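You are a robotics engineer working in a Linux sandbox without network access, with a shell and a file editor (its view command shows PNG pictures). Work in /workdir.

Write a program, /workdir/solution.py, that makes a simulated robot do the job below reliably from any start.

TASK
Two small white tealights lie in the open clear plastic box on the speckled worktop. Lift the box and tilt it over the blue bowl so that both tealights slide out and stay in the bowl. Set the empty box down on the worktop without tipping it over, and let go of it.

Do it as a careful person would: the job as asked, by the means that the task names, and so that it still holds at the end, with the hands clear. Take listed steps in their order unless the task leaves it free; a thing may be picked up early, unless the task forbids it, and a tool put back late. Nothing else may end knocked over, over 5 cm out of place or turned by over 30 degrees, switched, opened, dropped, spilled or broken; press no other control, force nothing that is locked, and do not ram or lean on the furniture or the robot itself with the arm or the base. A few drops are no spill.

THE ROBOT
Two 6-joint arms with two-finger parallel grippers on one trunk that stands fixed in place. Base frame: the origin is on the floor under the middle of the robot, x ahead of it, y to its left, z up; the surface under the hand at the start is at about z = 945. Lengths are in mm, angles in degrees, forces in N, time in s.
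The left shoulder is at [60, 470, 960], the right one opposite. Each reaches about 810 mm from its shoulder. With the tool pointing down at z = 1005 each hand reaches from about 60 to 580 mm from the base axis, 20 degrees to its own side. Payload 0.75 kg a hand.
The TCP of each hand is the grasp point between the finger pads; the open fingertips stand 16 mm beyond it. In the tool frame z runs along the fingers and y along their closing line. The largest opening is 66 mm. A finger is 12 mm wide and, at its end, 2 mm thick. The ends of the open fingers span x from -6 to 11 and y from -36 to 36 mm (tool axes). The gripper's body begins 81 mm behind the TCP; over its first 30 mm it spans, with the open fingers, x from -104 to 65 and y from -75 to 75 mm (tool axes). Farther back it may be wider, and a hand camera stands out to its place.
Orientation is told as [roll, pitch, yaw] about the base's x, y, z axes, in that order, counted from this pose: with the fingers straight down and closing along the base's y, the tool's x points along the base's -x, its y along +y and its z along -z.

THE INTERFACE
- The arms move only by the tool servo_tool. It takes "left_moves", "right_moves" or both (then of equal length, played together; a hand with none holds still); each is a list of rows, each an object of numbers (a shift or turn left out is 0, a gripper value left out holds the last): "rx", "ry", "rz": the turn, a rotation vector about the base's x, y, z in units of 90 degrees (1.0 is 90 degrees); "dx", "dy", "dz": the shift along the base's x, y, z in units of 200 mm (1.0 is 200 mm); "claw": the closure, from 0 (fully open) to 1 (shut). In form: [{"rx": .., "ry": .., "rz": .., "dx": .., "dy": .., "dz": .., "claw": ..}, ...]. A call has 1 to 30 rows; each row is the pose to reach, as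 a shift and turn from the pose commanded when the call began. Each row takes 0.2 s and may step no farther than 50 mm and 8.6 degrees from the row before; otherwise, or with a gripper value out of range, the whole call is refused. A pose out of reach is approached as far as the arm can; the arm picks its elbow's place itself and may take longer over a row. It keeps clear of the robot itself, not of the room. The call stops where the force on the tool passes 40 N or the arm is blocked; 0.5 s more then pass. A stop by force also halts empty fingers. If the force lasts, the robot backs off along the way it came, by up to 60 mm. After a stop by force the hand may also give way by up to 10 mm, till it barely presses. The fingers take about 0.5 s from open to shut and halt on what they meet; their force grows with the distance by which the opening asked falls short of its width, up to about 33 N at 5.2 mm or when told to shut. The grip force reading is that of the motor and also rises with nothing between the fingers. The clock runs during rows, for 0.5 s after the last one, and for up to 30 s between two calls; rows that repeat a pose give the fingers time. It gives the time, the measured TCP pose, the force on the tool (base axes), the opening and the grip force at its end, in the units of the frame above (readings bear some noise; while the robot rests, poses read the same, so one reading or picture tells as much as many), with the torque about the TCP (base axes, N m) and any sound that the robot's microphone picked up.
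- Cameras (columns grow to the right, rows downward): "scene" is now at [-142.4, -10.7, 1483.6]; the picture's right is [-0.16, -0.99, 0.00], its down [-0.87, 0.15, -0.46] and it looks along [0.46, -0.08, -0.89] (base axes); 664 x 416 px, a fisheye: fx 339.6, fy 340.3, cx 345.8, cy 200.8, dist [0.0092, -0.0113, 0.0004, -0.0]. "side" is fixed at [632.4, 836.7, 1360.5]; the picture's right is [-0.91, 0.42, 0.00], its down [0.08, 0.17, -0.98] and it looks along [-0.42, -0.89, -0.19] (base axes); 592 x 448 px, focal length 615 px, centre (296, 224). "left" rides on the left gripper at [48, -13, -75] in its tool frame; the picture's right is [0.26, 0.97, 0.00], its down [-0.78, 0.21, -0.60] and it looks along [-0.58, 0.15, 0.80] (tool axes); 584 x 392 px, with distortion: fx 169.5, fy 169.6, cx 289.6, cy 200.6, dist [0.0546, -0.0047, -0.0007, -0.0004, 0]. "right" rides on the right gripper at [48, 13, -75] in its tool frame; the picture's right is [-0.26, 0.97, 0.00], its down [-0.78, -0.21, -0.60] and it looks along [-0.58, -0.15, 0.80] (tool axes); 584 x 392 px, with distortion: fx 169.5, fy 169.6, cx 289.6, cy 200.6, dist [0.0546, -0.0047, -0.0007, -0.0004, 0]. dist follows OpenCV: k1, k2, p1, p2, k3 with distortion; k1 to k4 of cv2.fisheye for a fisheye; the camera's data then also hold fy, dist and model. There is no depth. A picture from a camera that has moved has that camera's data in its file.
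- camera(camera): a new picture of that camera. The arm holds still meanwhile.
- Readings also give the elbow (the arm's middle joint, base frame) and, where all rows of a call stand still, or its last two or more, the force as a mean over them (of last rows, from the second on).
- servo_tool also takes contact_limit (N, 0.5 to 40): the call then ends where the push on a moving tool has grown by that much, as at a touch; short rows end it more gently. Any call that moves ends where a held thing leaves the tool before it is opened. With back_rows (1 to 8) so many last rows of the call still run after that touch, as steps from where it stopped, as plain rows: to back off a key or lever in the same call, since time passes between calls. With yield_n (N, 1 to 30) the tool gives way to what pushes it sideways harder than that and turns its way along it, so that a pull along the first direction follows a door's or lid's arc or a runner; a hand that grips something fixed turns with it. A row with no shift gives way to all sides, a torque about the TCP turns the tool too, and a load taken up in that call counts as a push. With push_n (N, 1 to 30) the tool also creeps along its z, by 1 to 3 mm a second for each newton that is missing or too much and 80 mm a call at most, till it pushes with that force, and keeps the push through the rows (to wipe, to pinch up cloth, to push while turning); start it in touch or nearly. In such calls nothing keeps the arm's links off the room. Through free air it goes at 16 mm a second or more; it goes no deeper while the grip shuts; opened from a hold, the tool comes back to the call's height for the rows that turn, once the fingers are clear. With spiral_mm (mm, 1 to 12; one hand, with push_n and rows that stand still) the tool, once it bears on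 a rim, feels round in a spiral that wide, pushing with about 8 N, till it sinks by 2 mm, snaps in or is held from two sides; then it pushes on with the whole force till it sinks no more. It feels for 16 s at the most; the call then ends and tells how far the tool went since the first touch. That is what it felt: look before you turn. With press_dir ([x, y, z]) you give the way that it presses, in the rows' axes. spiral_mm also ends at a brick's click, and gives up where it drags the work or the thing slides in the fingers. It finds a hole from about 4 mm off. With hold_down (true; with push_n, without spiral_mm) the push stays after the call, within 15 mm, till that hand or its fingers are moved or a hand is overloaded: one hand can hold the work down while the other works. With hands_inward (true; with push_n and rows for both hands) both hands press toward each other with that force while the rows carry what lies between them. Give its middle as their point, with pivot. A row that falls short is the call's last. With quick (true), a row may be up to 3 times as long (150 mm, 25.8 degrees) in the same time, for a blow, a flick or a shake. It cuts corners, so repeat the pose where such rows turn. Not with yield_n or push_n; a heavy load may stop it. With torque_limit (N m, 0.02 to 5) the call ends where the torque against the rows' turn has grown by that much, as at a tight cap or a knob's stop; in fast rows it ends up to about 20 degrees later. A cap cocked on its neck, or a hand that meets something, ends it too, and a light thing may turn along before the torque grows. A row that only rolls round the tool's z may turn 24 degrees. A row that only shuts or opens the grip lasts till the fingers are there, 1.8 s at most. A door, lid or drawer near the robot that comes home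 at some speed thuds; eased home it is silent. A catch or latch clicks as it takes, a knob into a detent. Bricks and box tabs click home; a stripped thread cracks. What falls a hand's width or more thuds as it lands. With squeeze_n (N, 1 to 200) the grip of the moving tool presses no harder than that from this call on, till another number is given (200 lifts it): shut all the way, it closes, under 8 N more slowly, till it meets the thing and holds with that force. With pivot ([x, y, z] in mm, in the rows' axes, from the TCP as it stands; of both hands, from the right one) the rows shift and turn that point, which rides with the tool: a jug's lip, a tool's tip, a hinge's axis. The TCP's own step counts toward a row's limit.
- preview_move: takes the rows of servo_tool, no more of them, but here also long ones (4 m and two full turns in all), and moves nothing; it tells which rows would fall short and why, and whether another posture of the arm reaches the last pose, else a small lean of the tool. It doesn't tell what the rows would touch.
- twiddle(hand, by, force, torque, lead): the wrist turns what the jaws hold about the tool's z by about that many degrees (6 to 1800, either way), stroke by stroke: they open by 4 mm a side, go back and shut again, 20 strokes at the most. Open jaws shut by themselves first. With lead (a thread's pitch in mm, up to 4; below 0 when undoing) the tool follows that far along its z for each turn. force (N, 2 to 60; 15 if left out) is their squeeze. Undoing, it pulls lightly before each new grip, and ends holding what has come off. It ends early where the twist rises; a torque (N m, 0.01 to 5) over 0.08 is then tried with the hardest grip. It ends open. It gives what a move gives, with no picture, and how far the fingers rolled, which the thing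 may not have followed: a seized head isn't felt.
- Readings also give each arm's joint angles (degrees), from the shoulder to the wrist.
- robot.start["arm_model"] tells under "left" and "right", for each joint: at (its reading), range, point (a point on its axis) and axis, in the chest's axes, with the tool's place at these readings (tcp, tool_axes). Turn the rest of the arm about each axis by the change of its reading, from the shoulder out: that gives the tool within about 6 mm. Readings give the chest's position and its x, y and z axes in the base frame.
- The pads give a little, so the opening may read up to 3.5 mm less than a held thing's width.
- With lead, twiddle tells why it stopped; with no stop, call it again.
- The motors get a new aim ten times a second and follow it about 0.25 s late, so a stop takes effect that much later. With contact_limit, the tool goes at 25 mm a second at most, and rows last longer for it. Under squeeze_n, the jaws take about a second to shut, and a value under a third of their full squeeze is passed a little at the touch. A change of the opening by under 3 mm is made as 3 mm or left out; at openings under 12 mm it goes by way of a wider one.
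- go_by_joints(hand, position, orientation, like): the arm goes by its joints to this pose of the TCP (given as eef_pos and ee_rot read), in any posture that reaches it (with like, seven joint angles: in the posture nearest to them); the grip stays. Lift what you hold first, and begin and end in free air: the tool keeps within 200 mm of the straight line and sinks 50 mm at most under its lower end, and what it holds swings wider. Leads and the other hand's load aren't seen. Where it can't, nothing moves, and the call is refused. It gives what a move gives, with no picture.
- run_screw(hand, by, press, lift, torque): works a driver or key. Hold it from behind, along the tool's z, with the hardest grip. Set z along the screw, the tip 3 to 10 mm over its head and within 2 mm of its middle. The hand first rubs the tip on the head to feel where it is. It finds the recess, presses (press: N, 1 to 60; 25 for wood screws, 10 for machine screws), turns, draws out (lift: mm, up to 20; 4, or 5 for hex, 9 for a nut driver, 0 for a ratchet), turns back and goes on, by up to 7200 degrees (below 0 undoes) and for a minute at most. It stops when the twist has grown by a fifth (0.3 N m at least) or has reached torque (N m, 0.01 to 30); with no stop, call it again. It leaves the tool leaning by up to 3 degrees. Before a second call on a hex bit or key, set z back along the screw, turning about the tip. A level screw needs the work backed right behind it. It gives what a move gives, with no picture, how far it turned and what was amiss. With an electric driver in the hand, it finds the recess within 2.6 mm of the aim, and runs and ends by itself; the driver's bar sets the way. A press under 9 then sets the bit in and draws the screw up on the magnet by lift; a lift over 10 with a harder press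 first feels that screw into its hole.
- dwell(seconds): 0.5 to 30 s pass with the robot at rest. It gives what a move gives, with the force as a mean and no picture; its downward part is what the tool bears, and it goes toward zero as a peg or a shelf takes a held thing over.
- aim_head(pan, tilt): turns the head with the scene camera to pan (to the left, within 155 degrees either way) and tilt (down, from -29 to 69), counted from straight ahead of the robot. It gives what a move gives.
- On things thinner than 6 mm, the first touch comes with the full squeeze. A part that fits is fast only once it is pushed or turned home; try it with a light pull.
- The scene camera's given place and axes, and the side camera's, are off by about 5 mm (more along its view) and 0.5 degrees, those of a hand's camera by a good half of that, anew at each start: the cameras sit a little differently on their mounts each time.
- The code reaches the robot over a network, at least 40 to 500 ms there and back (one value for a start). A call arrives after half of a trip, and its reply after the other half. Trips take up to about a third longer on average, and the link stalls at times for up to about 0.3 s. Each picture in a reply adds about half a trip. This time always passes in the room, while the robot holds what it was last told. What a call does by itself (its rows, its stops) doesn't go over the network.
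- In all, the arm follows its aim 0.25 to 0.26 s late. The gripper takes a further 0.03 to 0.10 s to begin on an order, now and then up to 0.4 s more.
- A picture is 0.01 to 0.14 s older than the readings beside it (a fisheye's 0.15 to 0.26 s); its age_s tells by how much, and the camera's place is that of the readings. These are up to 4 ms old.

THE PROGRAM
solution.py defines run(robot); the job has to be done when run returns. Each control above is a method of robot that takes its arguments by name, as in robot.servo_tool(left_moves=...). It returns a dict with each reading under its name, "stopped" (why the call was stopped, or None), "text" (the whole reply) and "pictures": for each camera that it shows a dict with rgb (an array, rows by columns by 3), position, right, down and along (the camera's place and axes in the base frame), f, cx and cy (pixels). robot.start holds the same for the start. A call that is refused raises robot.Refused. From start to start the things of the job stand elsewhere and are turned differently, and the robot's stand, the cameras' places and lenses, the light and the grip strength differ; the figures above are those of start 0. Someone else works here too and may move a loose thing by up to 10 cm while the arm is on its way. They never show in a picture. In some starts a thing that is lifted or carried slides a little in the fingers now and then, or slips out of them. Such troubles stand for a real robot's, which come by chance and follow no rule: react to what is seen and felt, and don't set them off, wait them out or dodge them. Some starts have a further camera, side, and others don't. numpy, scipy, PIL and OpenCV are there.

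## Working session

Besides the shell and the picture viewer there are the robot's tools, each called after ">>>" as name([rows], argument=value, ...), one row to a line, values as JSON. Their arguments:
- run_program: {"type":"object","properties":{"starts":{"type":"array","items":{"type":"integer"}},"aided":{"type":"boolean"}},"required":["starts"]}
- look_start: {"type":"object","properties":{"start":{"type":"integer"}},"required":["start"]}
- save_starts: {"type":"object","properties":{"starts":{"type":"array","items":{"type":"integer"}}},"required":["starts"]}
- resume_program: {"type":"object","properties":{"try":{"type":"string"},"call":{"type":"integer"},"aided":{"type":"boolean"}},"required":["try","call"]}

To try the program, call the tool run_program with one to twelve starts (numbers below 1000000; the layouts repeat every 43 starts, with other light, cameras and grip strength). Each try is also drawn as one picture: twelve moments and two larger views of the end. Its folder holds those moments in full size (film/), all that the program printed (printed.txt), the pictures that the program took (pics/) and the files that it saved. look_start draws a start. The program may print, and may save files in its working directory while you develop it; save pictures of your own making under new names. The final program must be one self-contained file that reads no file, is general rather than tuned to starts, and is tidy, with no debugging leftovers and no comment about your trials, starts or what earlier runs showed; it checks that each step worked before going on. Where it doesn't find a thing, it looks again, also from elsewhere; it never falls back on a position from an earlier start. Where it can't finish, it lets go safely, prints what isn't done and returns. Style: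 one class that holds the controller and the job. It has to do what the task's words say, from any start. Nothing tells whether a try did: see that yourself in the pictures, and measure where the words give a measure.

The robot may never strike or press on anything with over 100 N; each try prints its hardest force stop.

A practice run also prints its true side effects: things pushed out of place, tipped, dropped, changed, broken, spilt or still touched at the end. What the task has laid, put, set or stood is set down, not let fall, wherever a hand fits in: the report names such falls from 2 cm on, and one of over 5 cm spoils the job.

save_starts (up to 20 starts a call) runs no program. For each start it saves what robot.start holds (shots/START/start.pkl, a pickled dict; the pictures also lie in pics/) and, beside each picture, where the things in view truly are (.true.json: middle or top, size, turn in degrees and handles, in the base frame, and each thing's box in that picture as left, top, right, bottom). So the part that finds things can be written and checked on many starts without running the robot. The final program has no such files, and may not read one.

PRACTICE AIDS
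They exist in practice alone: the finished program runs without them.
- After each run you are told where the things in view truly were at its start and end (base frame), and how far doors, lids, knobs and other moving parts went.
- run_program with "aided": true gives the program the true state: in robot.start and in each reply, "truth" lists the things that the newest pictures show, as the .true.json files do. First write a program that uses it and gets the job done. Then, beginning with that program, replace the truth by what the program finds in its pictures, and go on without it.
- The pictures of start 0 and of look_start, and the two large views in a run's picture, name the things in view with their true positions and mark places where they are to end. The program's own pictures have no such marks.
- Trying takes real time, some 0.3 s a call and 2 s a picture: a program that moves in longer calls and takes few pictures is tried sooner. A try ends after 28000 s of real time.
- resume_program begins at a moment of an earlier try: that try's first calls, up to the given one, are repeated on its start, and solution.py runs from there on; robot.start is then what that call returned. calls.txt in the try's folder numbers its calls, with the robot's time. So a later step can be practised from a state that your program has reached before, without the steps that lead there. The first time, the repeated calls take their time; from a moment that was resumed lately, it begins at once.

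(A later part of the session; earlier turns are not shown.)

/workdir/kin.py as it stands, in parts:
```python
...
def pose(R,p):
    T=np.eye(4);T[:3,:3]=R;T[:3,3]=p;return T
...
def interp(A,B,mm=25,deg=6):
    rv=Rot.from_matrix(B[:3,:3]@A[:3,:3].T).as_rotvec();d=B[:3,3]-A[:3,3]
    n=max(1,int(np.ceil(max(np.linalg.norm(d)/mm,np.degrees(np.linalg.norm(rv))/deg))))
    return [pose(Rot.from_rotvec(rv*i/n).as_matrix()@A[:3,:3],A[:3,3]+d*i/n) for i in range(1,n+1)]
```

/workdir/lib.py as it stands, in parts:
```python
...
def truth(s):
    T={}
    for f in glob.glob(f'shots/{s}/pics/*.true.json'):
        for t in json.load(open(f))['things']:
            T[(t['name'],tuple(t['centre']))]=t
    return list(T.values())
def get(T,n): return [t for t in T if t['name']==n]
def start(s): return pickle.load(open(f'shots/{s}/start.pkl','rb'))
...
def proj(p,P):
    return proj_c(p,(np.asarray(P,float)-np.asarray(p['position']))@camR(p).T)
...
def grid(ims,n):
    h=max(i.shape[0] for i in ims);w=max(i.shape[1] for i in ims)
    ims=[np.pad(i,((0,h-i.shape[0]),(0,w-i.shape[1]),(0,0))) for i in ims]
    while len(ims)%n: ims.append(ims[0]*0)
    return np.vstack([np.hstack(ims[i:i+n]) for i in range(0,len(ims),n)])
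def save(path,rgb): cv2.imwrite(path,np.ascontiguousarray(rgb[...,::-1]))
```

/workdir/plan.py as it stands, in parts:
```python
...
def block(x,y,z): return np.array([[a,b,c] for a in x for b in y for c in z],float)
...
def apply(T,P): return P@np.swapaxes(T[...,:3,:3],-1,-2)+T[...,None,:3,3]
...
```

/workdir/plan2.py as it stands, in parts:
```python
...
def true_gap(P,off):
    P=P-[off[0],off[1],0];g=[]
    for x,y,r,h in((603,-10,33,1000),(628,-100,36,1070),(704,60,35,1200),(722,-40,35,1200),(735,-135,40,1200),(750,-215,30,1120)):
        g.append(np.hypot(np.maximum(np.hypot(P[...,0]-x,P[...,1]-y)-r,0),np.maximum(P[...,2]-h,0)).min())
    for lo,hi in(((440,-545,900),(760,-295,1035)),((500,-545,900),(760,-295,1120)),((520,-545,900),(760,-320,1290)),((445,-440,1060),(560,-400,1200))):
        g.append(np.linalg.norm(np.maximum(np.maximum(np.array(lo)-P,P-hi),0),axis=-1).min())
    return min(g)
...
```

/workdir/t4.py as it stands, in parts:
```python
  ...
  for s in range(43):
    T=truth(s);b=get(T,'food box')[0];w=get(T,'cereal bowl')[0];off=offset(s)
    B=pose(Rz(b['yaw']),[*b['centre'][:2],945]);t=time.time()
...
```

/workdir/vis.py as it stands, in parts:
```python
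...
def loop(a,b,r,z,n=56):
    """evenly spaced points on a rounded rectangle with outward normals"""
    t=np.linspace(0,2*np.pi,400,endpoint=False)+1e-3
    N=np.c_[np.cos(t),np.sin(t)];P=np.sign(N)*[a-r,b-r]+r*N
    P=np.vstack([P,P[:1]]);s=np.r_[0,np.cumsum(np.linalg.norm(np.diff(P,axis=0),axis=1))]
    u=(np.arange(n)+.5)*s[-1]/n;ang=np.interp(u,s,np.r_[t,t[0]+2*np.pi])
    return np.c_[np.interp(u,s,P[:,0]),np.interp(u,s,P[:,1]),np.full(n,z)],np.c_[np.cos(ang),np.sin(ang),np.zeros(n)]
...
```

View /workdir/v/m1.png

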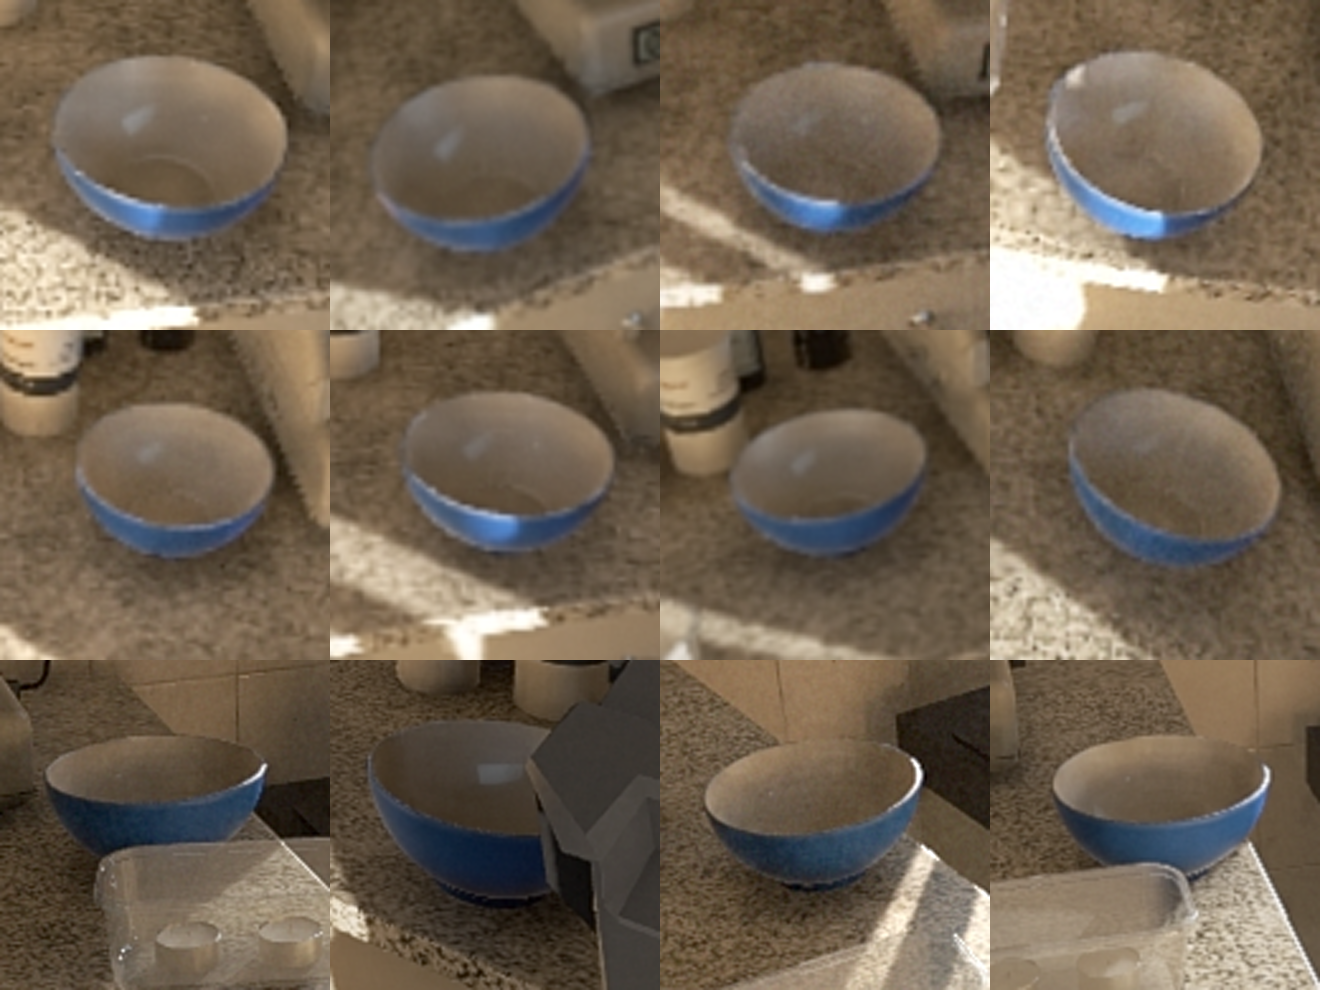

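```bash
cd /workdir && python3 - <<'E'
from plan2 import *
from vis import loop
import lib
print({k:v['range'] if isinstance(v,dict) and 'range' in v else '' for k,v in (lib.start(0)['arm_model']['right'].items())}, [j.get('range') for j in lib.start(0)['arm_model']['right'].get('joints',[])])
L=np.linspace
BD=np.vstack([block(L(-18,22,5),L(-75,75,16),(-97,-78)),block(L(42,64,6),(3,13,23),(-92,-82,-72)),block((-112,-75),(-23,23),(-136,-96))])
zs=L(16,-62,40);back=np.interp(-zs,[-16,10,26,42,62],[9,15,21,31,22]);front=np.interp(-zs,[-16,10,26,42,62],[-4,-14,-20,-26,-20])
FP=np.vstack([np.c_[back,0*zs,zs],np.c_[front,0*zs,zs]])
rim=np.vstack([loop(81,45,25,z,200)[0] for z in(56,61)]+[loop(75,39,20,z,200)[0] for z in(30,45,61)])
for depth in(14,10):
 for k in(1,0):
  n=Rz(90*k)[:,0];half,span=(BL,BW) if k%2==0 else (BW,BL)
  up=np.cos(np.radians(LEAN))*np.array([0,0,1.])+np.sin(np.radians(LEAN))*n
  for sg in(1,-1):
    w=sg*np.cross([0,0,1],n);print('depth',depth,'long' if k else 'short',sg,end=': ')
    for t in ((20,30,35,40,45,50,55) if k else (0,10,20,25,30,35)):
        res=[]
        for s in range(-30,31,2):
            z=-np.cos(np.radians(t))*up+np.sin(np.radians(t))*w;x=-np.sin(np.radians(t))*up-np.cos(np.radians(t))*w
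            H=pose(np.stack([x,np.cross(z,x),z],1),n*(half-6)+w*s+[0,0,BH-depth])
            m1=np.linalg.norm(apply(H,BD)[:,None]-rim,axis=-1).min();F=apply(H,FP);F=F[F[:,2]<BH]
            m2=span-25+7-np.abs(F@w).max();res.append((min(m1-4,m2,14)-abs(s)*.01,s,m1,m2))
        b=max(res);print(f't{t} s{b[1]} {b[2]:.0f} {b[3]:.0f}',end=' | ')
    print()
E
```

```text
{'at': '', 'range': '', 'point': '', 'axis': '', 'slides': '', 'tcp': '', 'tool_axes': ''} []
depth 14 long 1: t20 s0 34 37 | t30 s0 22 30 | t35 s-4 18 16 | t40 s-2 13 10 | t45 s-4 10 5 | t50 s-4 6 2 | t55 s-2 4 -0 | 
depth 14 long -1: t20 s0 35 37 | t30 s0 24 30 | t35 s0 20 20 | t40 s0 16 12 | t45 s0 12 9 | t50 s0 10 6 | t55 s4 8 6 | 
depth 14 short 1: t0 s0 58 10 | t10 s4 51 11 | t20 s8 43 9 | t25 s10 38 7 | t30 s10 34 4 | t35 s16 28 -1 | 
depth 14 short -1: t0 s0 59 10 | t10 s4 52 11 | t20 s8 44 9 | t25 s10 40 7 | t30 s10 37 4 | t35 s16 31 -1 | 
depth 10 long 1: t20 s0 38 41 | t30 s0 25 35 | t35 s0 19 31 | t40 s-6 18 13 | t45 s-2 11 9 | t50 s-4 9 4 | t55 s-2 4 2 | 
depth 10 long -1: t20 s0 38 41 | t30 s0 27 35 | t35 s0 22 31 | t40 s0 18 19 | t45 s0 14 11 | t50 s0 11 8 | t55 s2 9 6 | 
depth 10 short 1: t0 s0 62 12 | t10 s4 55 12 | t20 s6 47 11 | t25 s6 43 9 | t30 s8 39 7 | t35 s10 34 5 | 
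depth 10 short -1: t0 s0 62 12 | t10 s4 56 12 | t20 s6 48 11 | t25 s6 45 9 | t30 s8 41 7 | t35 s10 37 5 | 
```

```bash
cd /workdir && python3 -c "
import lib
print(lib.start(0)['arm_model']['right']['range'], lib.start(0)['arm_model']['right']['at']); print(lib.start(0).keys())
import json;print(open('runs/007_start9/calls.txt').read()[:300])"
cat > job.py <<'E'
"""Pour two tealights out of a clear box into a blue bowl, then set the box down.

The right hand pinches one wall of the box and pours over an opposite corner.
Where it can't reach the box, the left hand first turns the box towards it.
Poses are 4 x 4 matrices in the base frame; lengths are in mm, angles in degrees.
A box pose has its origin in the middle of the bottom and x along the long side.
"""
import itertools
from types import SimpleNamespace

import cv2
import numpy as np
from scipy.spatial import ConvexHull
from scipy.spatial.transform import Rotation

# ---------------------------------------------------------------- geometry

X, Y, Z = np.eye(3)


def turn(axis, angle):
    """Rotation matrices about one axis."""
    angle = np.radians(angle)
    vectors = np.multiply.outer(angle, axis).reshape(-1, 3)
    return Rotation.from_rotvec(vectors).as_matrix().reshape(np.shape(angle) + (3, 3))


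def pose(rotation, position):
    shape = np.broadcast_shapes(np.shape(rotation)[:-2], np.shape(position)[:-1])
    result = np.zeros(shape + (4, 4))
    result[..., :3, :3], result[..., :3, 3], result[..., 3, 3] = rotation, position, 1
    return result


def shift(vector):
    return pose(np.eye(3), vector)


def apply(poses, points):
    return points @ np.swapaxes(poses[..., :3, :3], -1, -2) + poses[..., None, :3, 3]


def nudge(start, changes, pivot):
    """The pose shifted by changes[:3] and turned about the pivot by changes[3:]."""
    rotation = Rotation.from_rotvec(np.radians(changes[..., 3:])).as_matrix()
    return pose(rotation, pivot - rotation @ pivot + changes[..., :3]) @ start


def difference(start, end):
    """Shift and rotation vector that lead from one pose to another."""
    rotation = Rotation.from_matrix(end[:3, :3] @ start[:3, :3].T)
    return end[:3, 3] - start[:3, 3], np.degrees(rotation.as_rotvec())


def line(start, end, step=25, angle=6):
    """Poses on the straight way, without the first."""
    move, spin = difference(start, end)
    count = int(max(np.linalg.norm(move) / step, np.linalg.norm(spin) / angle)) + 1
    part = np.arange(1, count + 1)[:, None] / count
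    rotation = Rotation.from_rotvec(np.radians(part * spin)).as_matrix()
    return pose(rotation @ start[:3, :3], start[:3, 3] + part * move)


def wrap(angle):
    return (angle + 180) % 360 - 180


def heading(vector):
    return np.degrees(np.arctan2(vector[..., 1], vector[..., 0]))


def unit(vector):
    return vector / (np.linalg.norm(vector, axis=-1, keepdims=True) + 1e-9)


def lattice(*axes):
    return np.array(list(itertools.product(*axes)), float)


def loop(length, width, radius, height, count=48):
    """Evenly spaced points of a rounded rectangle (half sizes), with outward normals."""
    angles = np.linspace(0, 2 * np.pi, 401) + 1e-3
    normals = np.c_[np.cos(angles), np.sin(angles)]
    points = np.sign(normals) * [length - radius, width - radius] + radius * normals
    run = np.r_[0, np.cumsum(np.linalg.norm(np.diff(points, axis=0), axis=1))]
    at = (np.arange(count) + 0.5) * run[-1] / count
    x, y, angle = (np.interp(at, run, v) for v in (*points.T, angles))
    return np.c_[x, y, 0 * x + height], np.c_[np.cos(angle), np.sin(angle), 0 * x]


def circle(radius, height, count=32):
    return loop(radius, radius, radius, height, count)


# ---------------------------------------------------------------- the things

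WORKTOP = 945.0
BOX_RIM = (81, 45, 25, 59.5)
BOX_FLANGE = (81, 45, 25, 56.5)
BOX_MOUTH = (75.5, 39.5, 19.5, 60)
BOX_FOOT = (70.5, 34.5, 17.5, 2.4)
BOX_POINTS = np.vstack([loop(*BOX_RIM, 20)[0], loop(*BOX_FOOT, 16)[0]])
BOWL_RADIUS, BOWL_HEIGHT = 75.0, 68.0
TEALIGHT_RADIUS, TEALIGHT_TOP = 18.5, 21.5


def standing(places):
    """Upright poses on the worktop from rows of x, y and heading."""
    places = np.asarray(places, float)
    return pose(turn(Z, places[..., 2]), places * [1, 1, 0] + WORKTOP * Z)


# ---------------------------------------------------------------- the arms

SHOULDER = {"left": np.array([60.0, 470, 960]), "right": np.array([60.0, -470, 960])}
UPPER_ARM, FOREARM, WRIST_TO_TCP = 305.9, 300.0, 200.0
ELBOW_OFFSET = np.degrees(np.arctan2(60, 300))
TOOL_DOWN = np.diag([-1.0, 1, -1])
HAND_CAMERA = {"left": np.array([48.0, -13, -75]), "right": np.array([48.0, 13, -75])}
# Friction: how far each joint's aim has to swing before the joint reverses.
JOINT_PLAY = np.array([0.3, 2.0, 0.9, 0.4, 0.45, 0.4])

HAND_PARTS = [
    lattice((-18, 22), (-75, -38, 0, 38, 75), (-97, -78)),
    lattice((42, 64), (-23, 23), (-92, -72)),
    lattice((-112, -75, -40), (-23, 23), (-136, -96)),
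    lattice((-36, 36), (-36, 36), (-97, -140, -185, -235)),
]


def finger_parts(opening):
    sections = (((-4, 9), 2, 16), ((-14, 15), 13, -10), ((-26, 31), 25, -42), ((-20, 22), 28, -62))
    finger = np.vstack([lattice(x, (opening / 2, opening / 2 + y), (z,)) for x, y, z in sections])
    return [finger, finger * [1, -1, 1]]


def joints_for(tool, hand):
    """Joint angles for tool poses, and how many mm of reach are to spare."""
    axes = tool[..., :3, :3]
    wrist = tool[..., :3, 3] - WRIST_TO_TCP * axes[..., 2] - SHOULDER[hand]
    span = np.linalg.norm(wrist, axis=-1)
    cosine = (span**2 - UPPER_ARM**2 - FOREARM**2) / (2 * UPPER_ARM * FOREARM)
    bend = np.arccos(np.clip(cosine, -1, 1))
    lean = np.arccos(wrist[..., 2] / span)
    lean -= np.arctan2(FOREARM * np.sin(bend), UPPER_ARM + FOREARM * np.cos(bend))
    waist, lean, bend = heading(wrist), np.degrees(lean), np.degrees(bend)
    forearm = turn(Z, waist) @ turn(Y, lean + bend - 90)
    m = np.swapaxes(forearm, -1, -2) @ (axes[..., ::-1] * [1, 1, -1])
    roll = np.degrees(np.arctan2(m[..., 1, 0], -m[..., 2, 0]))
    pitch = np.degrees(np.arccos(np.clip(m[..., 0, 0], -1, 1)))
    twist = np.degrees(np.arctan2(m[..., 0, 1], m[..., 0, 2]))
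    joints = [waist, lean - ELBOW_OFFSET, bend + ELBOW_OFFSET, roll, pitch, twist]
    return np.stack(joints, -1), UPPER_ARM + FOREARM - span


def tool_for(joints, hand):
    waist, shoulder, elbow, roll, pitch, twist = np.moveaxis(joints, -1, 0)
    upper = turn(Z, waist) @ turn(Y, shoulder + ELBOW_OFFSET - 90)
    forearm = upper @ turn(Y, elbow - ELBOW_OFFSET)
    end = forearm @ turn(X, roll) @ turn(Y, pitch) @ turn(X, twist)
    tip = UPPER_ARM * upper[..., 0] + FOREARM * forearm[..., 0] + WRIST_TO_TCP * end[..., 0]
    return pose(end[..., ::-1] * [-1, 1, 1], SHOULDER[hand] + tip)


# ---------------------------------------------------------------- planning

HELD_OPENING, APPROACH_OPENING, FULL_OPENING = 4.0, 40.0, 66.0
CARRY_HEIGHT = BOWL_HEIGHT + 30
NEAR_LOOK = 65.0
TILTS = np.arange(0, 136, 15.0)
HEADINGS = np.arange(-180, 180, 10.0)
POUR_ANGLE = 50.0
FORBIDDEN = 1000.0


def wall_grips():
    """Pinches on the four walls, each with the far corners that it can pour over."""
    # Slope of the tool along the wall, offset from the wall's middle, cost of a tight fit.
    on_short = ((0, 0, 1), (10, 4, 1), (20, 7, 1.5), (28, 9, 4))
    on_long = ((0, 0, 0), (15, 0, 0), (30, 0, 0), (38, -2, 0.5), (45, -2, 3))
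    grips = []
    for wall, way in itertools.product(range(4), (1, -1)):
        out = turn(Z, 90 * wall) @ X
        along = way * np.cross(Z, out)
        up = turn(np.cross(Z, out), 8) @ Z
        corners = [c for c in lattice((1, -1), (1, -1)) if c @ out[:2] < 0]
        for slope, offset, cost in on_long if wall % 2 else on_short:
            sin, cos = np.sin(np.radians(slope)), np.cos(np.radians(slope))
            z, x = sin * along - cos * up, -sin * up - cos * along
            place = out * BOX_MOUTH[wall % 2] + along * offset + (BOX_RIM[3] - 11) * Z
            hold = pose(np.stack([x, np.cross(z, x), z], 1), place)
            body = apply(hold, np.vstack(HAND_PARTS + finger_parts(HELD_OPENING)))
            clear = [c for c in corners if distance(body, outflow(c)) > 28]
            grips.append(SimpleNamespace(hold=hold, cost=cost, corners=clear))
    return grips


def distance(points, others):
    return np.linalg.norm(points[:, None] - others, axis=-1).min()


def outflow(corner):
    """Where the middles of the tealights pass on their way out over a corner."""
    return lattice((15, 35, 55), (22, 40), (30, 55, 80)) * [*corner, 1]


def pour_poses(bowl, corner, tilt, towards):
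    """Box poses with that corner tilted down by tilt and pointing in the heading towards."""
    angle = np.radians(POUR_ANGLE)
    downhill = heading(corner * [np.cos(angle), np.sin(angle)])
    rotation = turn(Z, towards) @ turn(Y, tilt) @ turn(Z, -downhill)
    spout, middle = np.array([*(corner * [61, 48]), BOX_RIM[3]]), BOX_RIM[3] / 2 * Z
    share = np.interp(tilt, (30, 90), (0, 1))[..., None]
    anchor = (rotation @ (middle + share * (spout - middle))[..., None])[..., 0]
    # The tealights fly on a little, so the spout stays short of the bowl's middle.
    position = np.array([*bowl, 0]) - 20 * share * (turn(Z, towards) @ X) - anchor
    clearance = np.interp(tilt, (0, 60, 90, 105, 120), (30, 28, 15, 7, 3))
    lowest = (rotation[..., 2, :] @ BOX_POINTS.T).min(-1)
    position[..., 2] = WORKTOP + BOWL_HEIGHT + clearance - lowest
    return pose(rotation, position)


def lack(value, wanted, scale):
    return (np.maximum(wanted - value, 0) / scale) ** 2


def bowl_gap(points, bowl):
    beside = np.linalg.norm(points[..., :2] - bowl, axis=-1) - BOWL_RADIUS
    above = points[..., 2] - WORKTOP - BOWL_HEIGHT
    return np.hypot(np.maximum(beside, 0), np.maximum(above, 0)).min(-1)


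def layout(box, bowl):
    """The box and bowl with the free ground: between them and the robot's shoulders."""
    rim = circle(BOWL_RADIUS + 5, 0, 12)[0][:, :2] + bowl
    near = [SHOULDER["left"][:2], SHOULDER["right"][:2], (400, 470), (400, -470)]
    hull = ConvexHull(np.vstack([rim, apply(box, BOX_POINTS)[:, :2], near]))
    return SimpleNamespace(box=box, bowl=np.asarray(bowl), free=hull.equations)


def trespass(points, scene):
    """Cost of reaching out beyond the free ground, where other things may stand."""
    beyond = (points[..., :2] @ scene.free[:, :2].T + scene.free[:, 2]).max((-1, -2))
    return lack(-beyond, 0, 20)


def strain(tool, hand, scene, opening=HELD_OPENING):
    """Cost of tool poses for nearness to things and to the arm's limits; their joints."""
    joints, spare = joints_for(tool, hand)
    body = apply(tool, np.vstack(HAND_PARTS))
    whole = np.concatenate([body, apply(tool, np.vstack(finger_parts(opening)))], -2)
    gap, height = bowl_gap(whole, scene.bowl), body[..., 2].min(-1) - WORKTOP
    pitch, rolls = joints[..., 4], np.abs(joints[..., [3, 5]]).max(-1)
    cost = lack(gap, 30, 8) + lack(height, 45, 10) + trespass(whole, scene) + lack(spare, 30, 8)
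    cost += lack(pitch, 25, 5) + lack(-pitch, -108, 4) + lack(-rolls, -150, 7)
    barred = (gap < 12) | (height < 22) | (spare < 10) | (pitch > 119) | (rolls > 172)
    return cost + FORBIDDEN * barred, joints


def travel(joints, others):
    change = np.abs(joints - others)
    return (change**2).sum(-1) / 60**2 + FORBIDDEN * (change.max(-1) > 60)


def lifted(box, hold, hand, height):
    """The box raised, and drawn towards the shoulder as far as the reach demands."""
    box = shift(height * Z) @ box
    tool = box @ hold
    wrist = tool[:3, 3] - WRIST_TO_TCP * tool[:3, 2] - SHOULDER[hand]
    back = 1.1 * max(0, 32 - joints_for(tool, hand)[1])
    return shift(-back * unit(wrist * [1, 1, 0])) @ box


def carry(start, end, count=7):
    """Level box poses from start to each end."""
    part = np.linspace(0, 1, count).reshape((-1,) + (1,) * (end.ndim - 2))
    swing = wrap(heading(end[..., 0]) - heading(start[:, 0]))
    position = start[:3, 3] + part[..., None] * (end[..., :3, 3] - start[:3, 3])
    return pose(turn(Z, heading(start[:, 0]) + part * swing), position)


def grip_cost(scene, box, grip, hand, height):
    """Cost of taking the box from that pose and lifting it, or of the reverse."""
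    tool = box @ grip.hold
    cost = strain(np.array([tool, tool @ shift(-NEAR_LOOK * Z)]), hand, scene, APPROACH_OPENING)[0]
    rise = np.array([lifted(box, grip.hold, hand, h) for h in (height / 3, height * 2 / 3, height)])
    brush = lack(bowl_gap(apply(rise, BOX_POINTS), scene.bowl), 18, 5)
    return grip.cost + cost @ (2, 0.5) + (0.4 * strain(rise @ grip.hold, hand, scene)[0] + brush).sum()


def plan_tilt(scene, hold, corner):
    """The cheapest heading at each tilt, found by dynamic programming."""
    boxes = pour_poses(scene.bowl, corner, TILTS[:, None], HEADINGS[None])
    cost, joints = strain(boxes @ hold, "right", scene)
    cost += trespass(apply(boxes, BOX_POINTS), scene)
    way = carry(lifted(scene.box, hold, "right", CARRY_HEIGHT), boxes[0])
    way_cost, way_joints = strain(way @ hold, "right", scene)
    way_cost += trespass(apply(way, BOX_POINTS), scene)
    total = 0.5 * way_cost.sum(0) + travel(way_joints[1:], way_joints[:-1]).sum(0)
    swing = np.abs(wrap(HEADINGS[:, None] - HEADINGS))
    parents = []
    for i in range(1, len(TILTS)):
        steps = total + travel(joints[i][:, None], joints[i - 1]) + FORBIDDEN * (swing > 30)
        steps += 0.3 * (swing / (30 if TILTS[i] <= 90 else 15)) ** 2
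        parents.append(steps.argmin(1))
        total = steps.min(1) + 0.5 * cost[i]
    chosen = [total.argmin()]
    for parent in reversed(parents):
        chosen.insert(0, parent[chosen[0]])
    return total.min(), np.degrees(np.unwrap(np.radians(HEADINGS[chosen])))


def plan_pour(scene, grips):
    """The right hand's best grip, corner and headings for the pour."""
    best = SimpleNamespace(cost=FORBIDDEN)
    costs = [grip_cost(scene, scene.box, grip, "right", CARRY_HEIGHT) for grip in grips]
    for cost, grip in sorted(zip(costs, grips), key=lambda pair: pair[0]):
        for corner in grip.corners if cost < best.cost else ():
            more, headings = plan_tilt(scene, grip.hold, corner)
            if cost + more < best.cost:
                best = SimpleNamespace(cost=cost + more, hold=grip.hold, corner=corner, headings=headings)
    return best


TURN_HEIGHT = 30.0


def plan_turn(scene, grips):
    """A grip of the left hand and a new stand for the box from which the right hand can pour."""
    x, y = scene.box[:2, 3]
    radial = heading(scene.box[:3, 3] - SHOULDER["right"])
    facing = heading(scene.box[:, 0])
    long_grips = [grip for grip in grips if abs(grip.hold[1, 3]) > abs(grip.hold[0, 3])]
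    stands = []
    for dx, dy, off in lattice((0, -20, -40), (0, -20, -40), (-30, -15, 0, 15, 30)):
        stand = standing([x + dx, y + dy, facing + (radial + off - facing + 90) % 180 - 90])
        points = apply(stand, BOX_POINTS)
        cost = np.hypot(dx, dy) / 20 + lack(bowl_gap(points, scene.bowl), 45, 8) + trespass(points, scene)
        cost += min(grip_cost(scene, stand, grip, "right", CARRY_HEIGHT) for grip in long_grips)
        stands.append((cost, stand))
    starts = [grip_cost(scene, scene.box, grip, "left", TURN_HEIGHT) for grip in grips]
    options = []
    for cost, stand in sorted(stands, key=lambda pair: pair[0])[:16]:
        for start, grip in zip(starts, grips):
            if cost + start < FORBIDDEN:
                way = carry(*(lifted(box, grip.hold, "left", TURN_HEIGHT) for box in (scene.box, stand)))
                points = apply(way, BOX_POINTS)
                more, joints = strain(way @ grip.hold, "left", scene)
                more += lack(bowl_gap(points, scene.bowl), 25, 5) + trespass(points, scene)
                more = 0.3 * more.sum() + travel(joints[1:], joints[:-1]).sum()
                more += grip_cost(scene, stand, grip, "left", TURN_HEIGHT)
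                options.append(SimpleNamespace(cost=cost + start + more, hold=grip.hold, stand=stand))
    return min(options, key=lambda option: option.cost, default=SimpleNamespace(cost=FORBIDDEN))
E
cat > t16.py <<'E'
from job import *
from lib import truth,get
from t4 import offset
from plan2 import true_gap
import time,sys
G=wall_grips();print(len(G),[len(g.corners) for g in G[:18]])
q=np.array([30,10,70,40,60,-50.]);print(joints_for(tool_for(q,'right'),'right'))
HP=np.vstack(HAND_PARTS+finger_parts(4));HO=np.vstack(HAND_PARTS+finger_parts(40))
def desc(H): return f"{'L' if abs(H[1,3])>abs(H[0,3]) else 'S'}{np.degrees(np.arccos(-H[2,2]/.99027)-0*1e-3):.0f}"
def rep(sc,p,off):
    if p.cost>=FORBIDDEN: return 'none'
    Ts=pour_poses(sc.bowl,p.corner,TILTS,p.headings);Ts=np.concatenate([carry(lifted(sc.box,p.hold,'right',CARRY_HEIGHT),Ts[0]),Ts]);T=Ts@p.hold;q,sl=joints_for(T,'right')
    return f"c{p.cost:.0f} {desc(p.hold)} psi {p.headings[0]:.0f},{p.headings[6]:.0f},{p.headings[-1]:.0f} sl {joints_for(sc.box@p.hold,'right')[1]:.0f},{sl.min():.0f} q5 {q[:,4].min():.0f}-{q[:,4].max():.0f} bowl {bowl_gap(apply(sc.box@p.hold,HO),sc.bowl):.0f},{bowl_gap(apply(T,HP),sc.bowl).min():.0f} true {true_gap(apply(sc.box@p.hold,HO),off):.0f},{true_gap(apply(T,HP),off):.0f},{true_gap(apply(Ts,BOX_POINTS),off):.0f}"
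for s in range(43):
    T=truth(s);b=get(T,'food box')[0];w=get(T,'cereal bowl')[0];off=offset(s);t=time.time()
    sc=layout(standing([*b['centre'][:2],b['yaw']]),w['centre'][:2]);p=plan_pour(sc,G);print(s,rep(sc,p,off))
    if p.cost>25:
        r=plan_turn(sc,G)
        if r.cost<FORBIDDEN:
            s2=layout(r.stand,sc.bowl);print(f'    turn c{r.cost:.0f}',desc(r.hold),(r.stand-sc.box)[:2,3],f'{difference(sc.box,r.stand)[1][2]:.0f} true {true_gap(apply(np.array([sc.box,r.stand])@r.hold,HO),off):.0f},{true_gap(apply(carry(sc.box,r.stand),BOX_POINTS),off):.0f} ->',rep(s2,plan_pour(s2,G),off),f'{time.time()-t:.0f}s')
        else: print('    no turn')
E
time python3 t16.py 2>&1 | grep -v Warn
```

```text
[[-175.0, 175.0], [-104.0, 70.0], [0.0, 0.0], [2.0, 178.0], [-175.0, 175.0], [-105.0, 126.0], [-175.0, 175.0]] [0.05, -19.22, 0.0, 90.7, 0.08, 108.95, 0.15]
dict_keys(['stopped', 'text', 'time_s', 'left_eef_pos', 'left_ee_rot', 'left_force', 'left_wrist_torque', 'left_opening', 'left_finger_force', 'left_joint angles', 'left_elbow', 'right_eef_pos', 'right_ee_rot', 'right_force', 'right_wrist_torque', 'right_opening', 'right_finger_force', 'right_joint angles', 'right_elbow', 'chest position', 'chest axes', 'head pan, tilt', 'pictures', 'arm_model'])
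1 1.6 s aim_head
2 2.0 s camera
3 4.1 s servo_tool
4 8.3 s servo_tool
5 9.6 s servo_tool
6 9.9 s camera
7 10.4 s camera
8 12.5 s servo_tool
9 13.6 s servo_tool
10 14.0 s camera
11 14.5 s camera
12 16.3 s servo_tool
13 17.4 s servo_tool
14 17.8 s camera
15 19.6 s servo_tool
16 20.7 s servo_tool
17 22
36 [2, 2, 2, 2, 2, 2, 2, 2, 2, 2, 2, 2, 1, 2, 2, 2, 2, 1]
(array([ 30.,  10.,  70.,  40.,  60., -50.]), np.float64(77.73853503616272))
0 c4 L38 psi 70,110,130 sl 87,43 q5 48-105 bowl 35,31 true 189,99,55
1 none
    turn c0 L30 [0. 0.] -60 true 215,135 -> c7 L38 psi -10,-90,-100 sl 95,51 q5 28-79 bowl 51,32 true 200,42,78 2s
2 none
    turn c3 L30 [-40.   0.] 25 true 113,38 -> c4 L38 psi 70,100,110 sl 27,30 q5 48-110 bowl 33,31 true 125,98,51 1s
3 c525 S20 psi 120,160,170 sl 18,25 q5 83-117 bowl 23,25 true 156,116,108
    turn c22 L38 [0. 0.] 34 true 128,51 -> c9 L45 psi -50,-70,-80 sl 37,31 q5 37-77 bowl 32,38 true 139,19,95 1s
4 c7 L45 psi 70,110,110 sl 58,20 q5 40-99 bowl 98,38 true 176,37,30
5 c11 L38 psi -60,-110,-110 sl 61,31 q5 24-86 bowl 22,32 true 154,63,69
6 none
    turn c8 S28 [0. 0.] -25 true 219,121 -> none 2s
7 c4 L38 psi 70,100,120 sl 122,66 q5 47-107 bowl 56,31 true 188,82,65
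8 c11 L45 psi -40,-90,-100 sl 29,23 q5 23-83 bowl 58,38 true 200,73,105
9 c10 L38 psi 60,110,110 sl 96,21 q5 50-102 bowl 18,31 true 145,80,43
10 c520 L45 psi 50,110,110 sl 66,1 q5 44-95 bowl 107,38 true 157,46,21
    turn c0 L30 [0. 0.] 14 true 183,103 -> c520 L45 psi 50,110,110 sl 78,1 q5 44-95 bowl 86,38 true 144,46,21 2s
11 c5 L38 psi 80,100,110 sl 51,28 q5 50-110 bowl 24,31 true 89,27,32
12 c14 L45 psi 0,-100,-110 sl 27,22 q5 25-84 bowl 23,38 true 105,0,52
13 none
    turn c1 L30 [0. 0.] -8 true 204,173 -> none 2s
14 c4 L38 psi 80,110,120 sl 94,44 q5 48-108 bowl 30,31 true 213,109,70
15 c10 L45 psi 70,130,130 sl 45,13 q5 41-91 bowl 85,38 true 185,39,32
16 c5 L38 psi 70,110,120 sl 39,31 q5 49-109 bowl 24,31 true 170,134,93
17 c517 L45 psi 60,110,110 sl 18,30 q5 42-102 bowl 88,38 true 176,70,45
    turn c1 L30 [0. 0.] -69 true 176,97 -> c10 L45 psi -40,-100,-110 sl 102,30 q5 25-80 bowl 56,38 true 168,4,59 1s
18 c530 L38 psi -40,-100,-110 sl 25,30 q5 21-98 bowl 18,32 true 149,92,85
    turn c1 L30 [0. 0.] -56 true 200,130 -> c8 L38 psi -10,-100,-110 sl 101,57 q5 21-79 bowl 33,32 true 201,92,96 2s
19 c7 L45 psi 70,120,120 sl 51,23 q5 40-93 bowl 84,38 true 189,49,42
20 c4 L38 psi 70,110,120 sl 32,31 q5 48-106 bowl 67,31 true 184,98,58
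21 none
    turn c0 L30 [0. 0.] -55 true 182,115 -> none 2s
22 c11 L45 psi 70,130,130 sl 79,15 q5 40-86 bowl 21,38 true 125,46,42
23 c6 L38 psi -60,-90,-110 sl 159,93 q5 34-83 bowl 71,32 true 223,27,65
24 none
    turn c21 L45 [-40.   0.] -49 true 155,78 -> c527 L45 psi -30,-100,-110 sl 63,-0 q5 28-97 bowl 53,38 true 193,45,56 2s
25 c4 L38 psi 70,110,120 sl 39,31 q5 49-106 bowl 38,31 true 117,60,65
26 c521 L30 psi -50,-110,-110 sl 55,30 q5 27-92 bowl 13,23 true 127,9,44
    turn c5 L30 [-40.   0.] -41 true 148,94 -> c8 L38 psi -60,-100,-110 sl 110,41 q5 33-87 bowl 57,32 true 189,29,43 2s
27 none
    turn c10 L38 [-40.   0.] -46 true 152,74 -> c10 L45 psi -50,-100,-110 sl 42,31 q5 21-76 bowl 102,38 true 183,84,38 1s
28 c9 L45 psi -70,-90,-100 sl 39,30 q5 24-89 bowl 69,38 true 185,39,69
29 none
    turn c4 L30 [-40.   0.] -88 true 124,47 -> c7 L38 psi -60,-100,-100 sl 102,44 q5 30-88 bowl 64,32 true 170,0,39 2s
30 c4 L38 psi 60,100,110 sl 116,40 q5 48-108 bowl 81,31 true 192,58,42
31 none
    turn c6 L38 [-40.   0.] -22 true 167,102 -> none 1s
32 c528 L45 psi -20,-100,-110 sl 64,-0 q5 28-97 bowl 48,38 true 193,45,56
    turn c5 L38 [-20.   0.] -2 true 170,143 -> c528 L45 psi -20,-100,-110 sl 79,-0 q5 28-97 bowl 63,38 true 213,45,56 2s
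33 c4 L38 psi 80,100,120 sl 67,32 q5 49-106 bowl 36,31 true 124,79,34
34 c14 L45 psi -20,-110,-120 sl 68,32 q5 28-76 bowl 34,38 true 62,32,41
35 c6 L38 psi 70,110,110 sl 103,26 q5 50-106 bowl 25,31 true 153,45,28
36 c13 L38 psi -30,-90,-100 sl 63,32 q5 27-81 bowl 17,32 true 96,0,72
37 c6 L45 psi 70,110,110 sl 99,27 q5 39-102 bowl 41,38 true 170,62,56
38 none
    no turn
39 none
    no turn
40 c515 L30 psi -70,-100,-110 sl 109,39 q5 27-100 bowl 17,23 true 168,9,42
    turn c1 L30 [0. 0.] -65 true 164,137 -> c6 L38 psi -60,-90,-100 sl 139,69 q5 30-86 bowl 65,32 true 211,0,43 2s
41 none
    turn c0 L30 [0. 0.] -52 true 165,85 -> c7 L38 psi -20,-90,-100 sl 68,32 q5 29-80 bowl 47,32 true 154,43,72 2s
42 c6 L45 psi -60,-80,-90 sl 26,31 q5 30-82 bowl 63,38 true 143,39,91
real	0m35.942s
user	0m34.467s
sys	0m1.505s
```

```bash
cd /workdir && python3 - <<'E'
from lib import *
from t4 import offset
from plan import block
seen={}
for s in range(60):
    for t in truth(s):
        if 'mixer' in t['name'] or 'jug' in t['name']: seen.setdefault(t['name'],(np.array(t['centre'])-[*offset(s),0],t.get('size'),t.get('yaw')))
print(seen)
ims=[]
def boxes(p,off,k):
    im=cv2.resize((255*(p['rgb']/255.)**.7).astype(np.uint8),None,fx=k,fy=k,interpolation=cv2.INTER_CUBIC)
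    for (lo,hi),col in zip((((440,-545,945),(760,-295,1035)),((500,-545,945),(760,-295,1120)),((520,-545,945),(760,-320,1290)),((445,-440,1060),(560,-400,1200))),((255,0,0),(0,255,0),(0,90,255),(255,255,0))):
        C=block(*zip(lo,hi))+[*off,0]
        for i in range(8):
            for j in(1,2,4):
                if not i&j: cv2.polylines(im,[np.round(proj(p,np.linspace(C[i],C[i|j],12))*k).astype(np.int32)],False,col,1)
    return im
L=pickle.load(open('runs/007_start11/log.pkl','rb'));ims.append(boxes(L[1]['pictures']['scene'],offset(11),3)[200:1000,900:1750])
best=[]
for s in range(60):
    P=start(s)['pictures']
    if 'side' in P:
        u=proj(P['side'],np.array([[520+offset(s)[0],-420,1100.]]))[0]
        if 110<u[0]<480 and 110<u[1]<340: best.append((abs(P['side']['along'][0]),s,u))
_,s,u=min(best,key=lambda b:b[0]);print(s,start(s)['pictures']['side']['position'])
im=np.pad(boxes(start(s)['pictures']['side'],offset(s),3),((400,400),(425,425),(0,0)));u=(u*3).astype(int);ims.append(im[u[1]:u[1]+800,u[0]:u[0]+850])
save('v/m1.png',grid(ims,2))
E
```

```text
{'mixer dial': (array([ 429., -480.,  989.]), None, None), 'jug mixer plug': (array([ 370., -678., 1100.]), [36.0, 40.0, 43.0], -180.0), 'jug mixer cord': (array([ 423., -634.,  972.]), None, None), 'mixer jug': (array([ 568., -420., 1129.]), [188.0, 236.0, 199.0], -90.0), 'mixer lid': (array([ 620., -420., 1260.]), [198.0, 249.0, 62.0], -90.0), 'jug mixer': (array([ 594., -420., 1101.]), [250.0, 315.0, 312.0], -90.0)}
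26 [ 353.5  894.1 1407.1]
```

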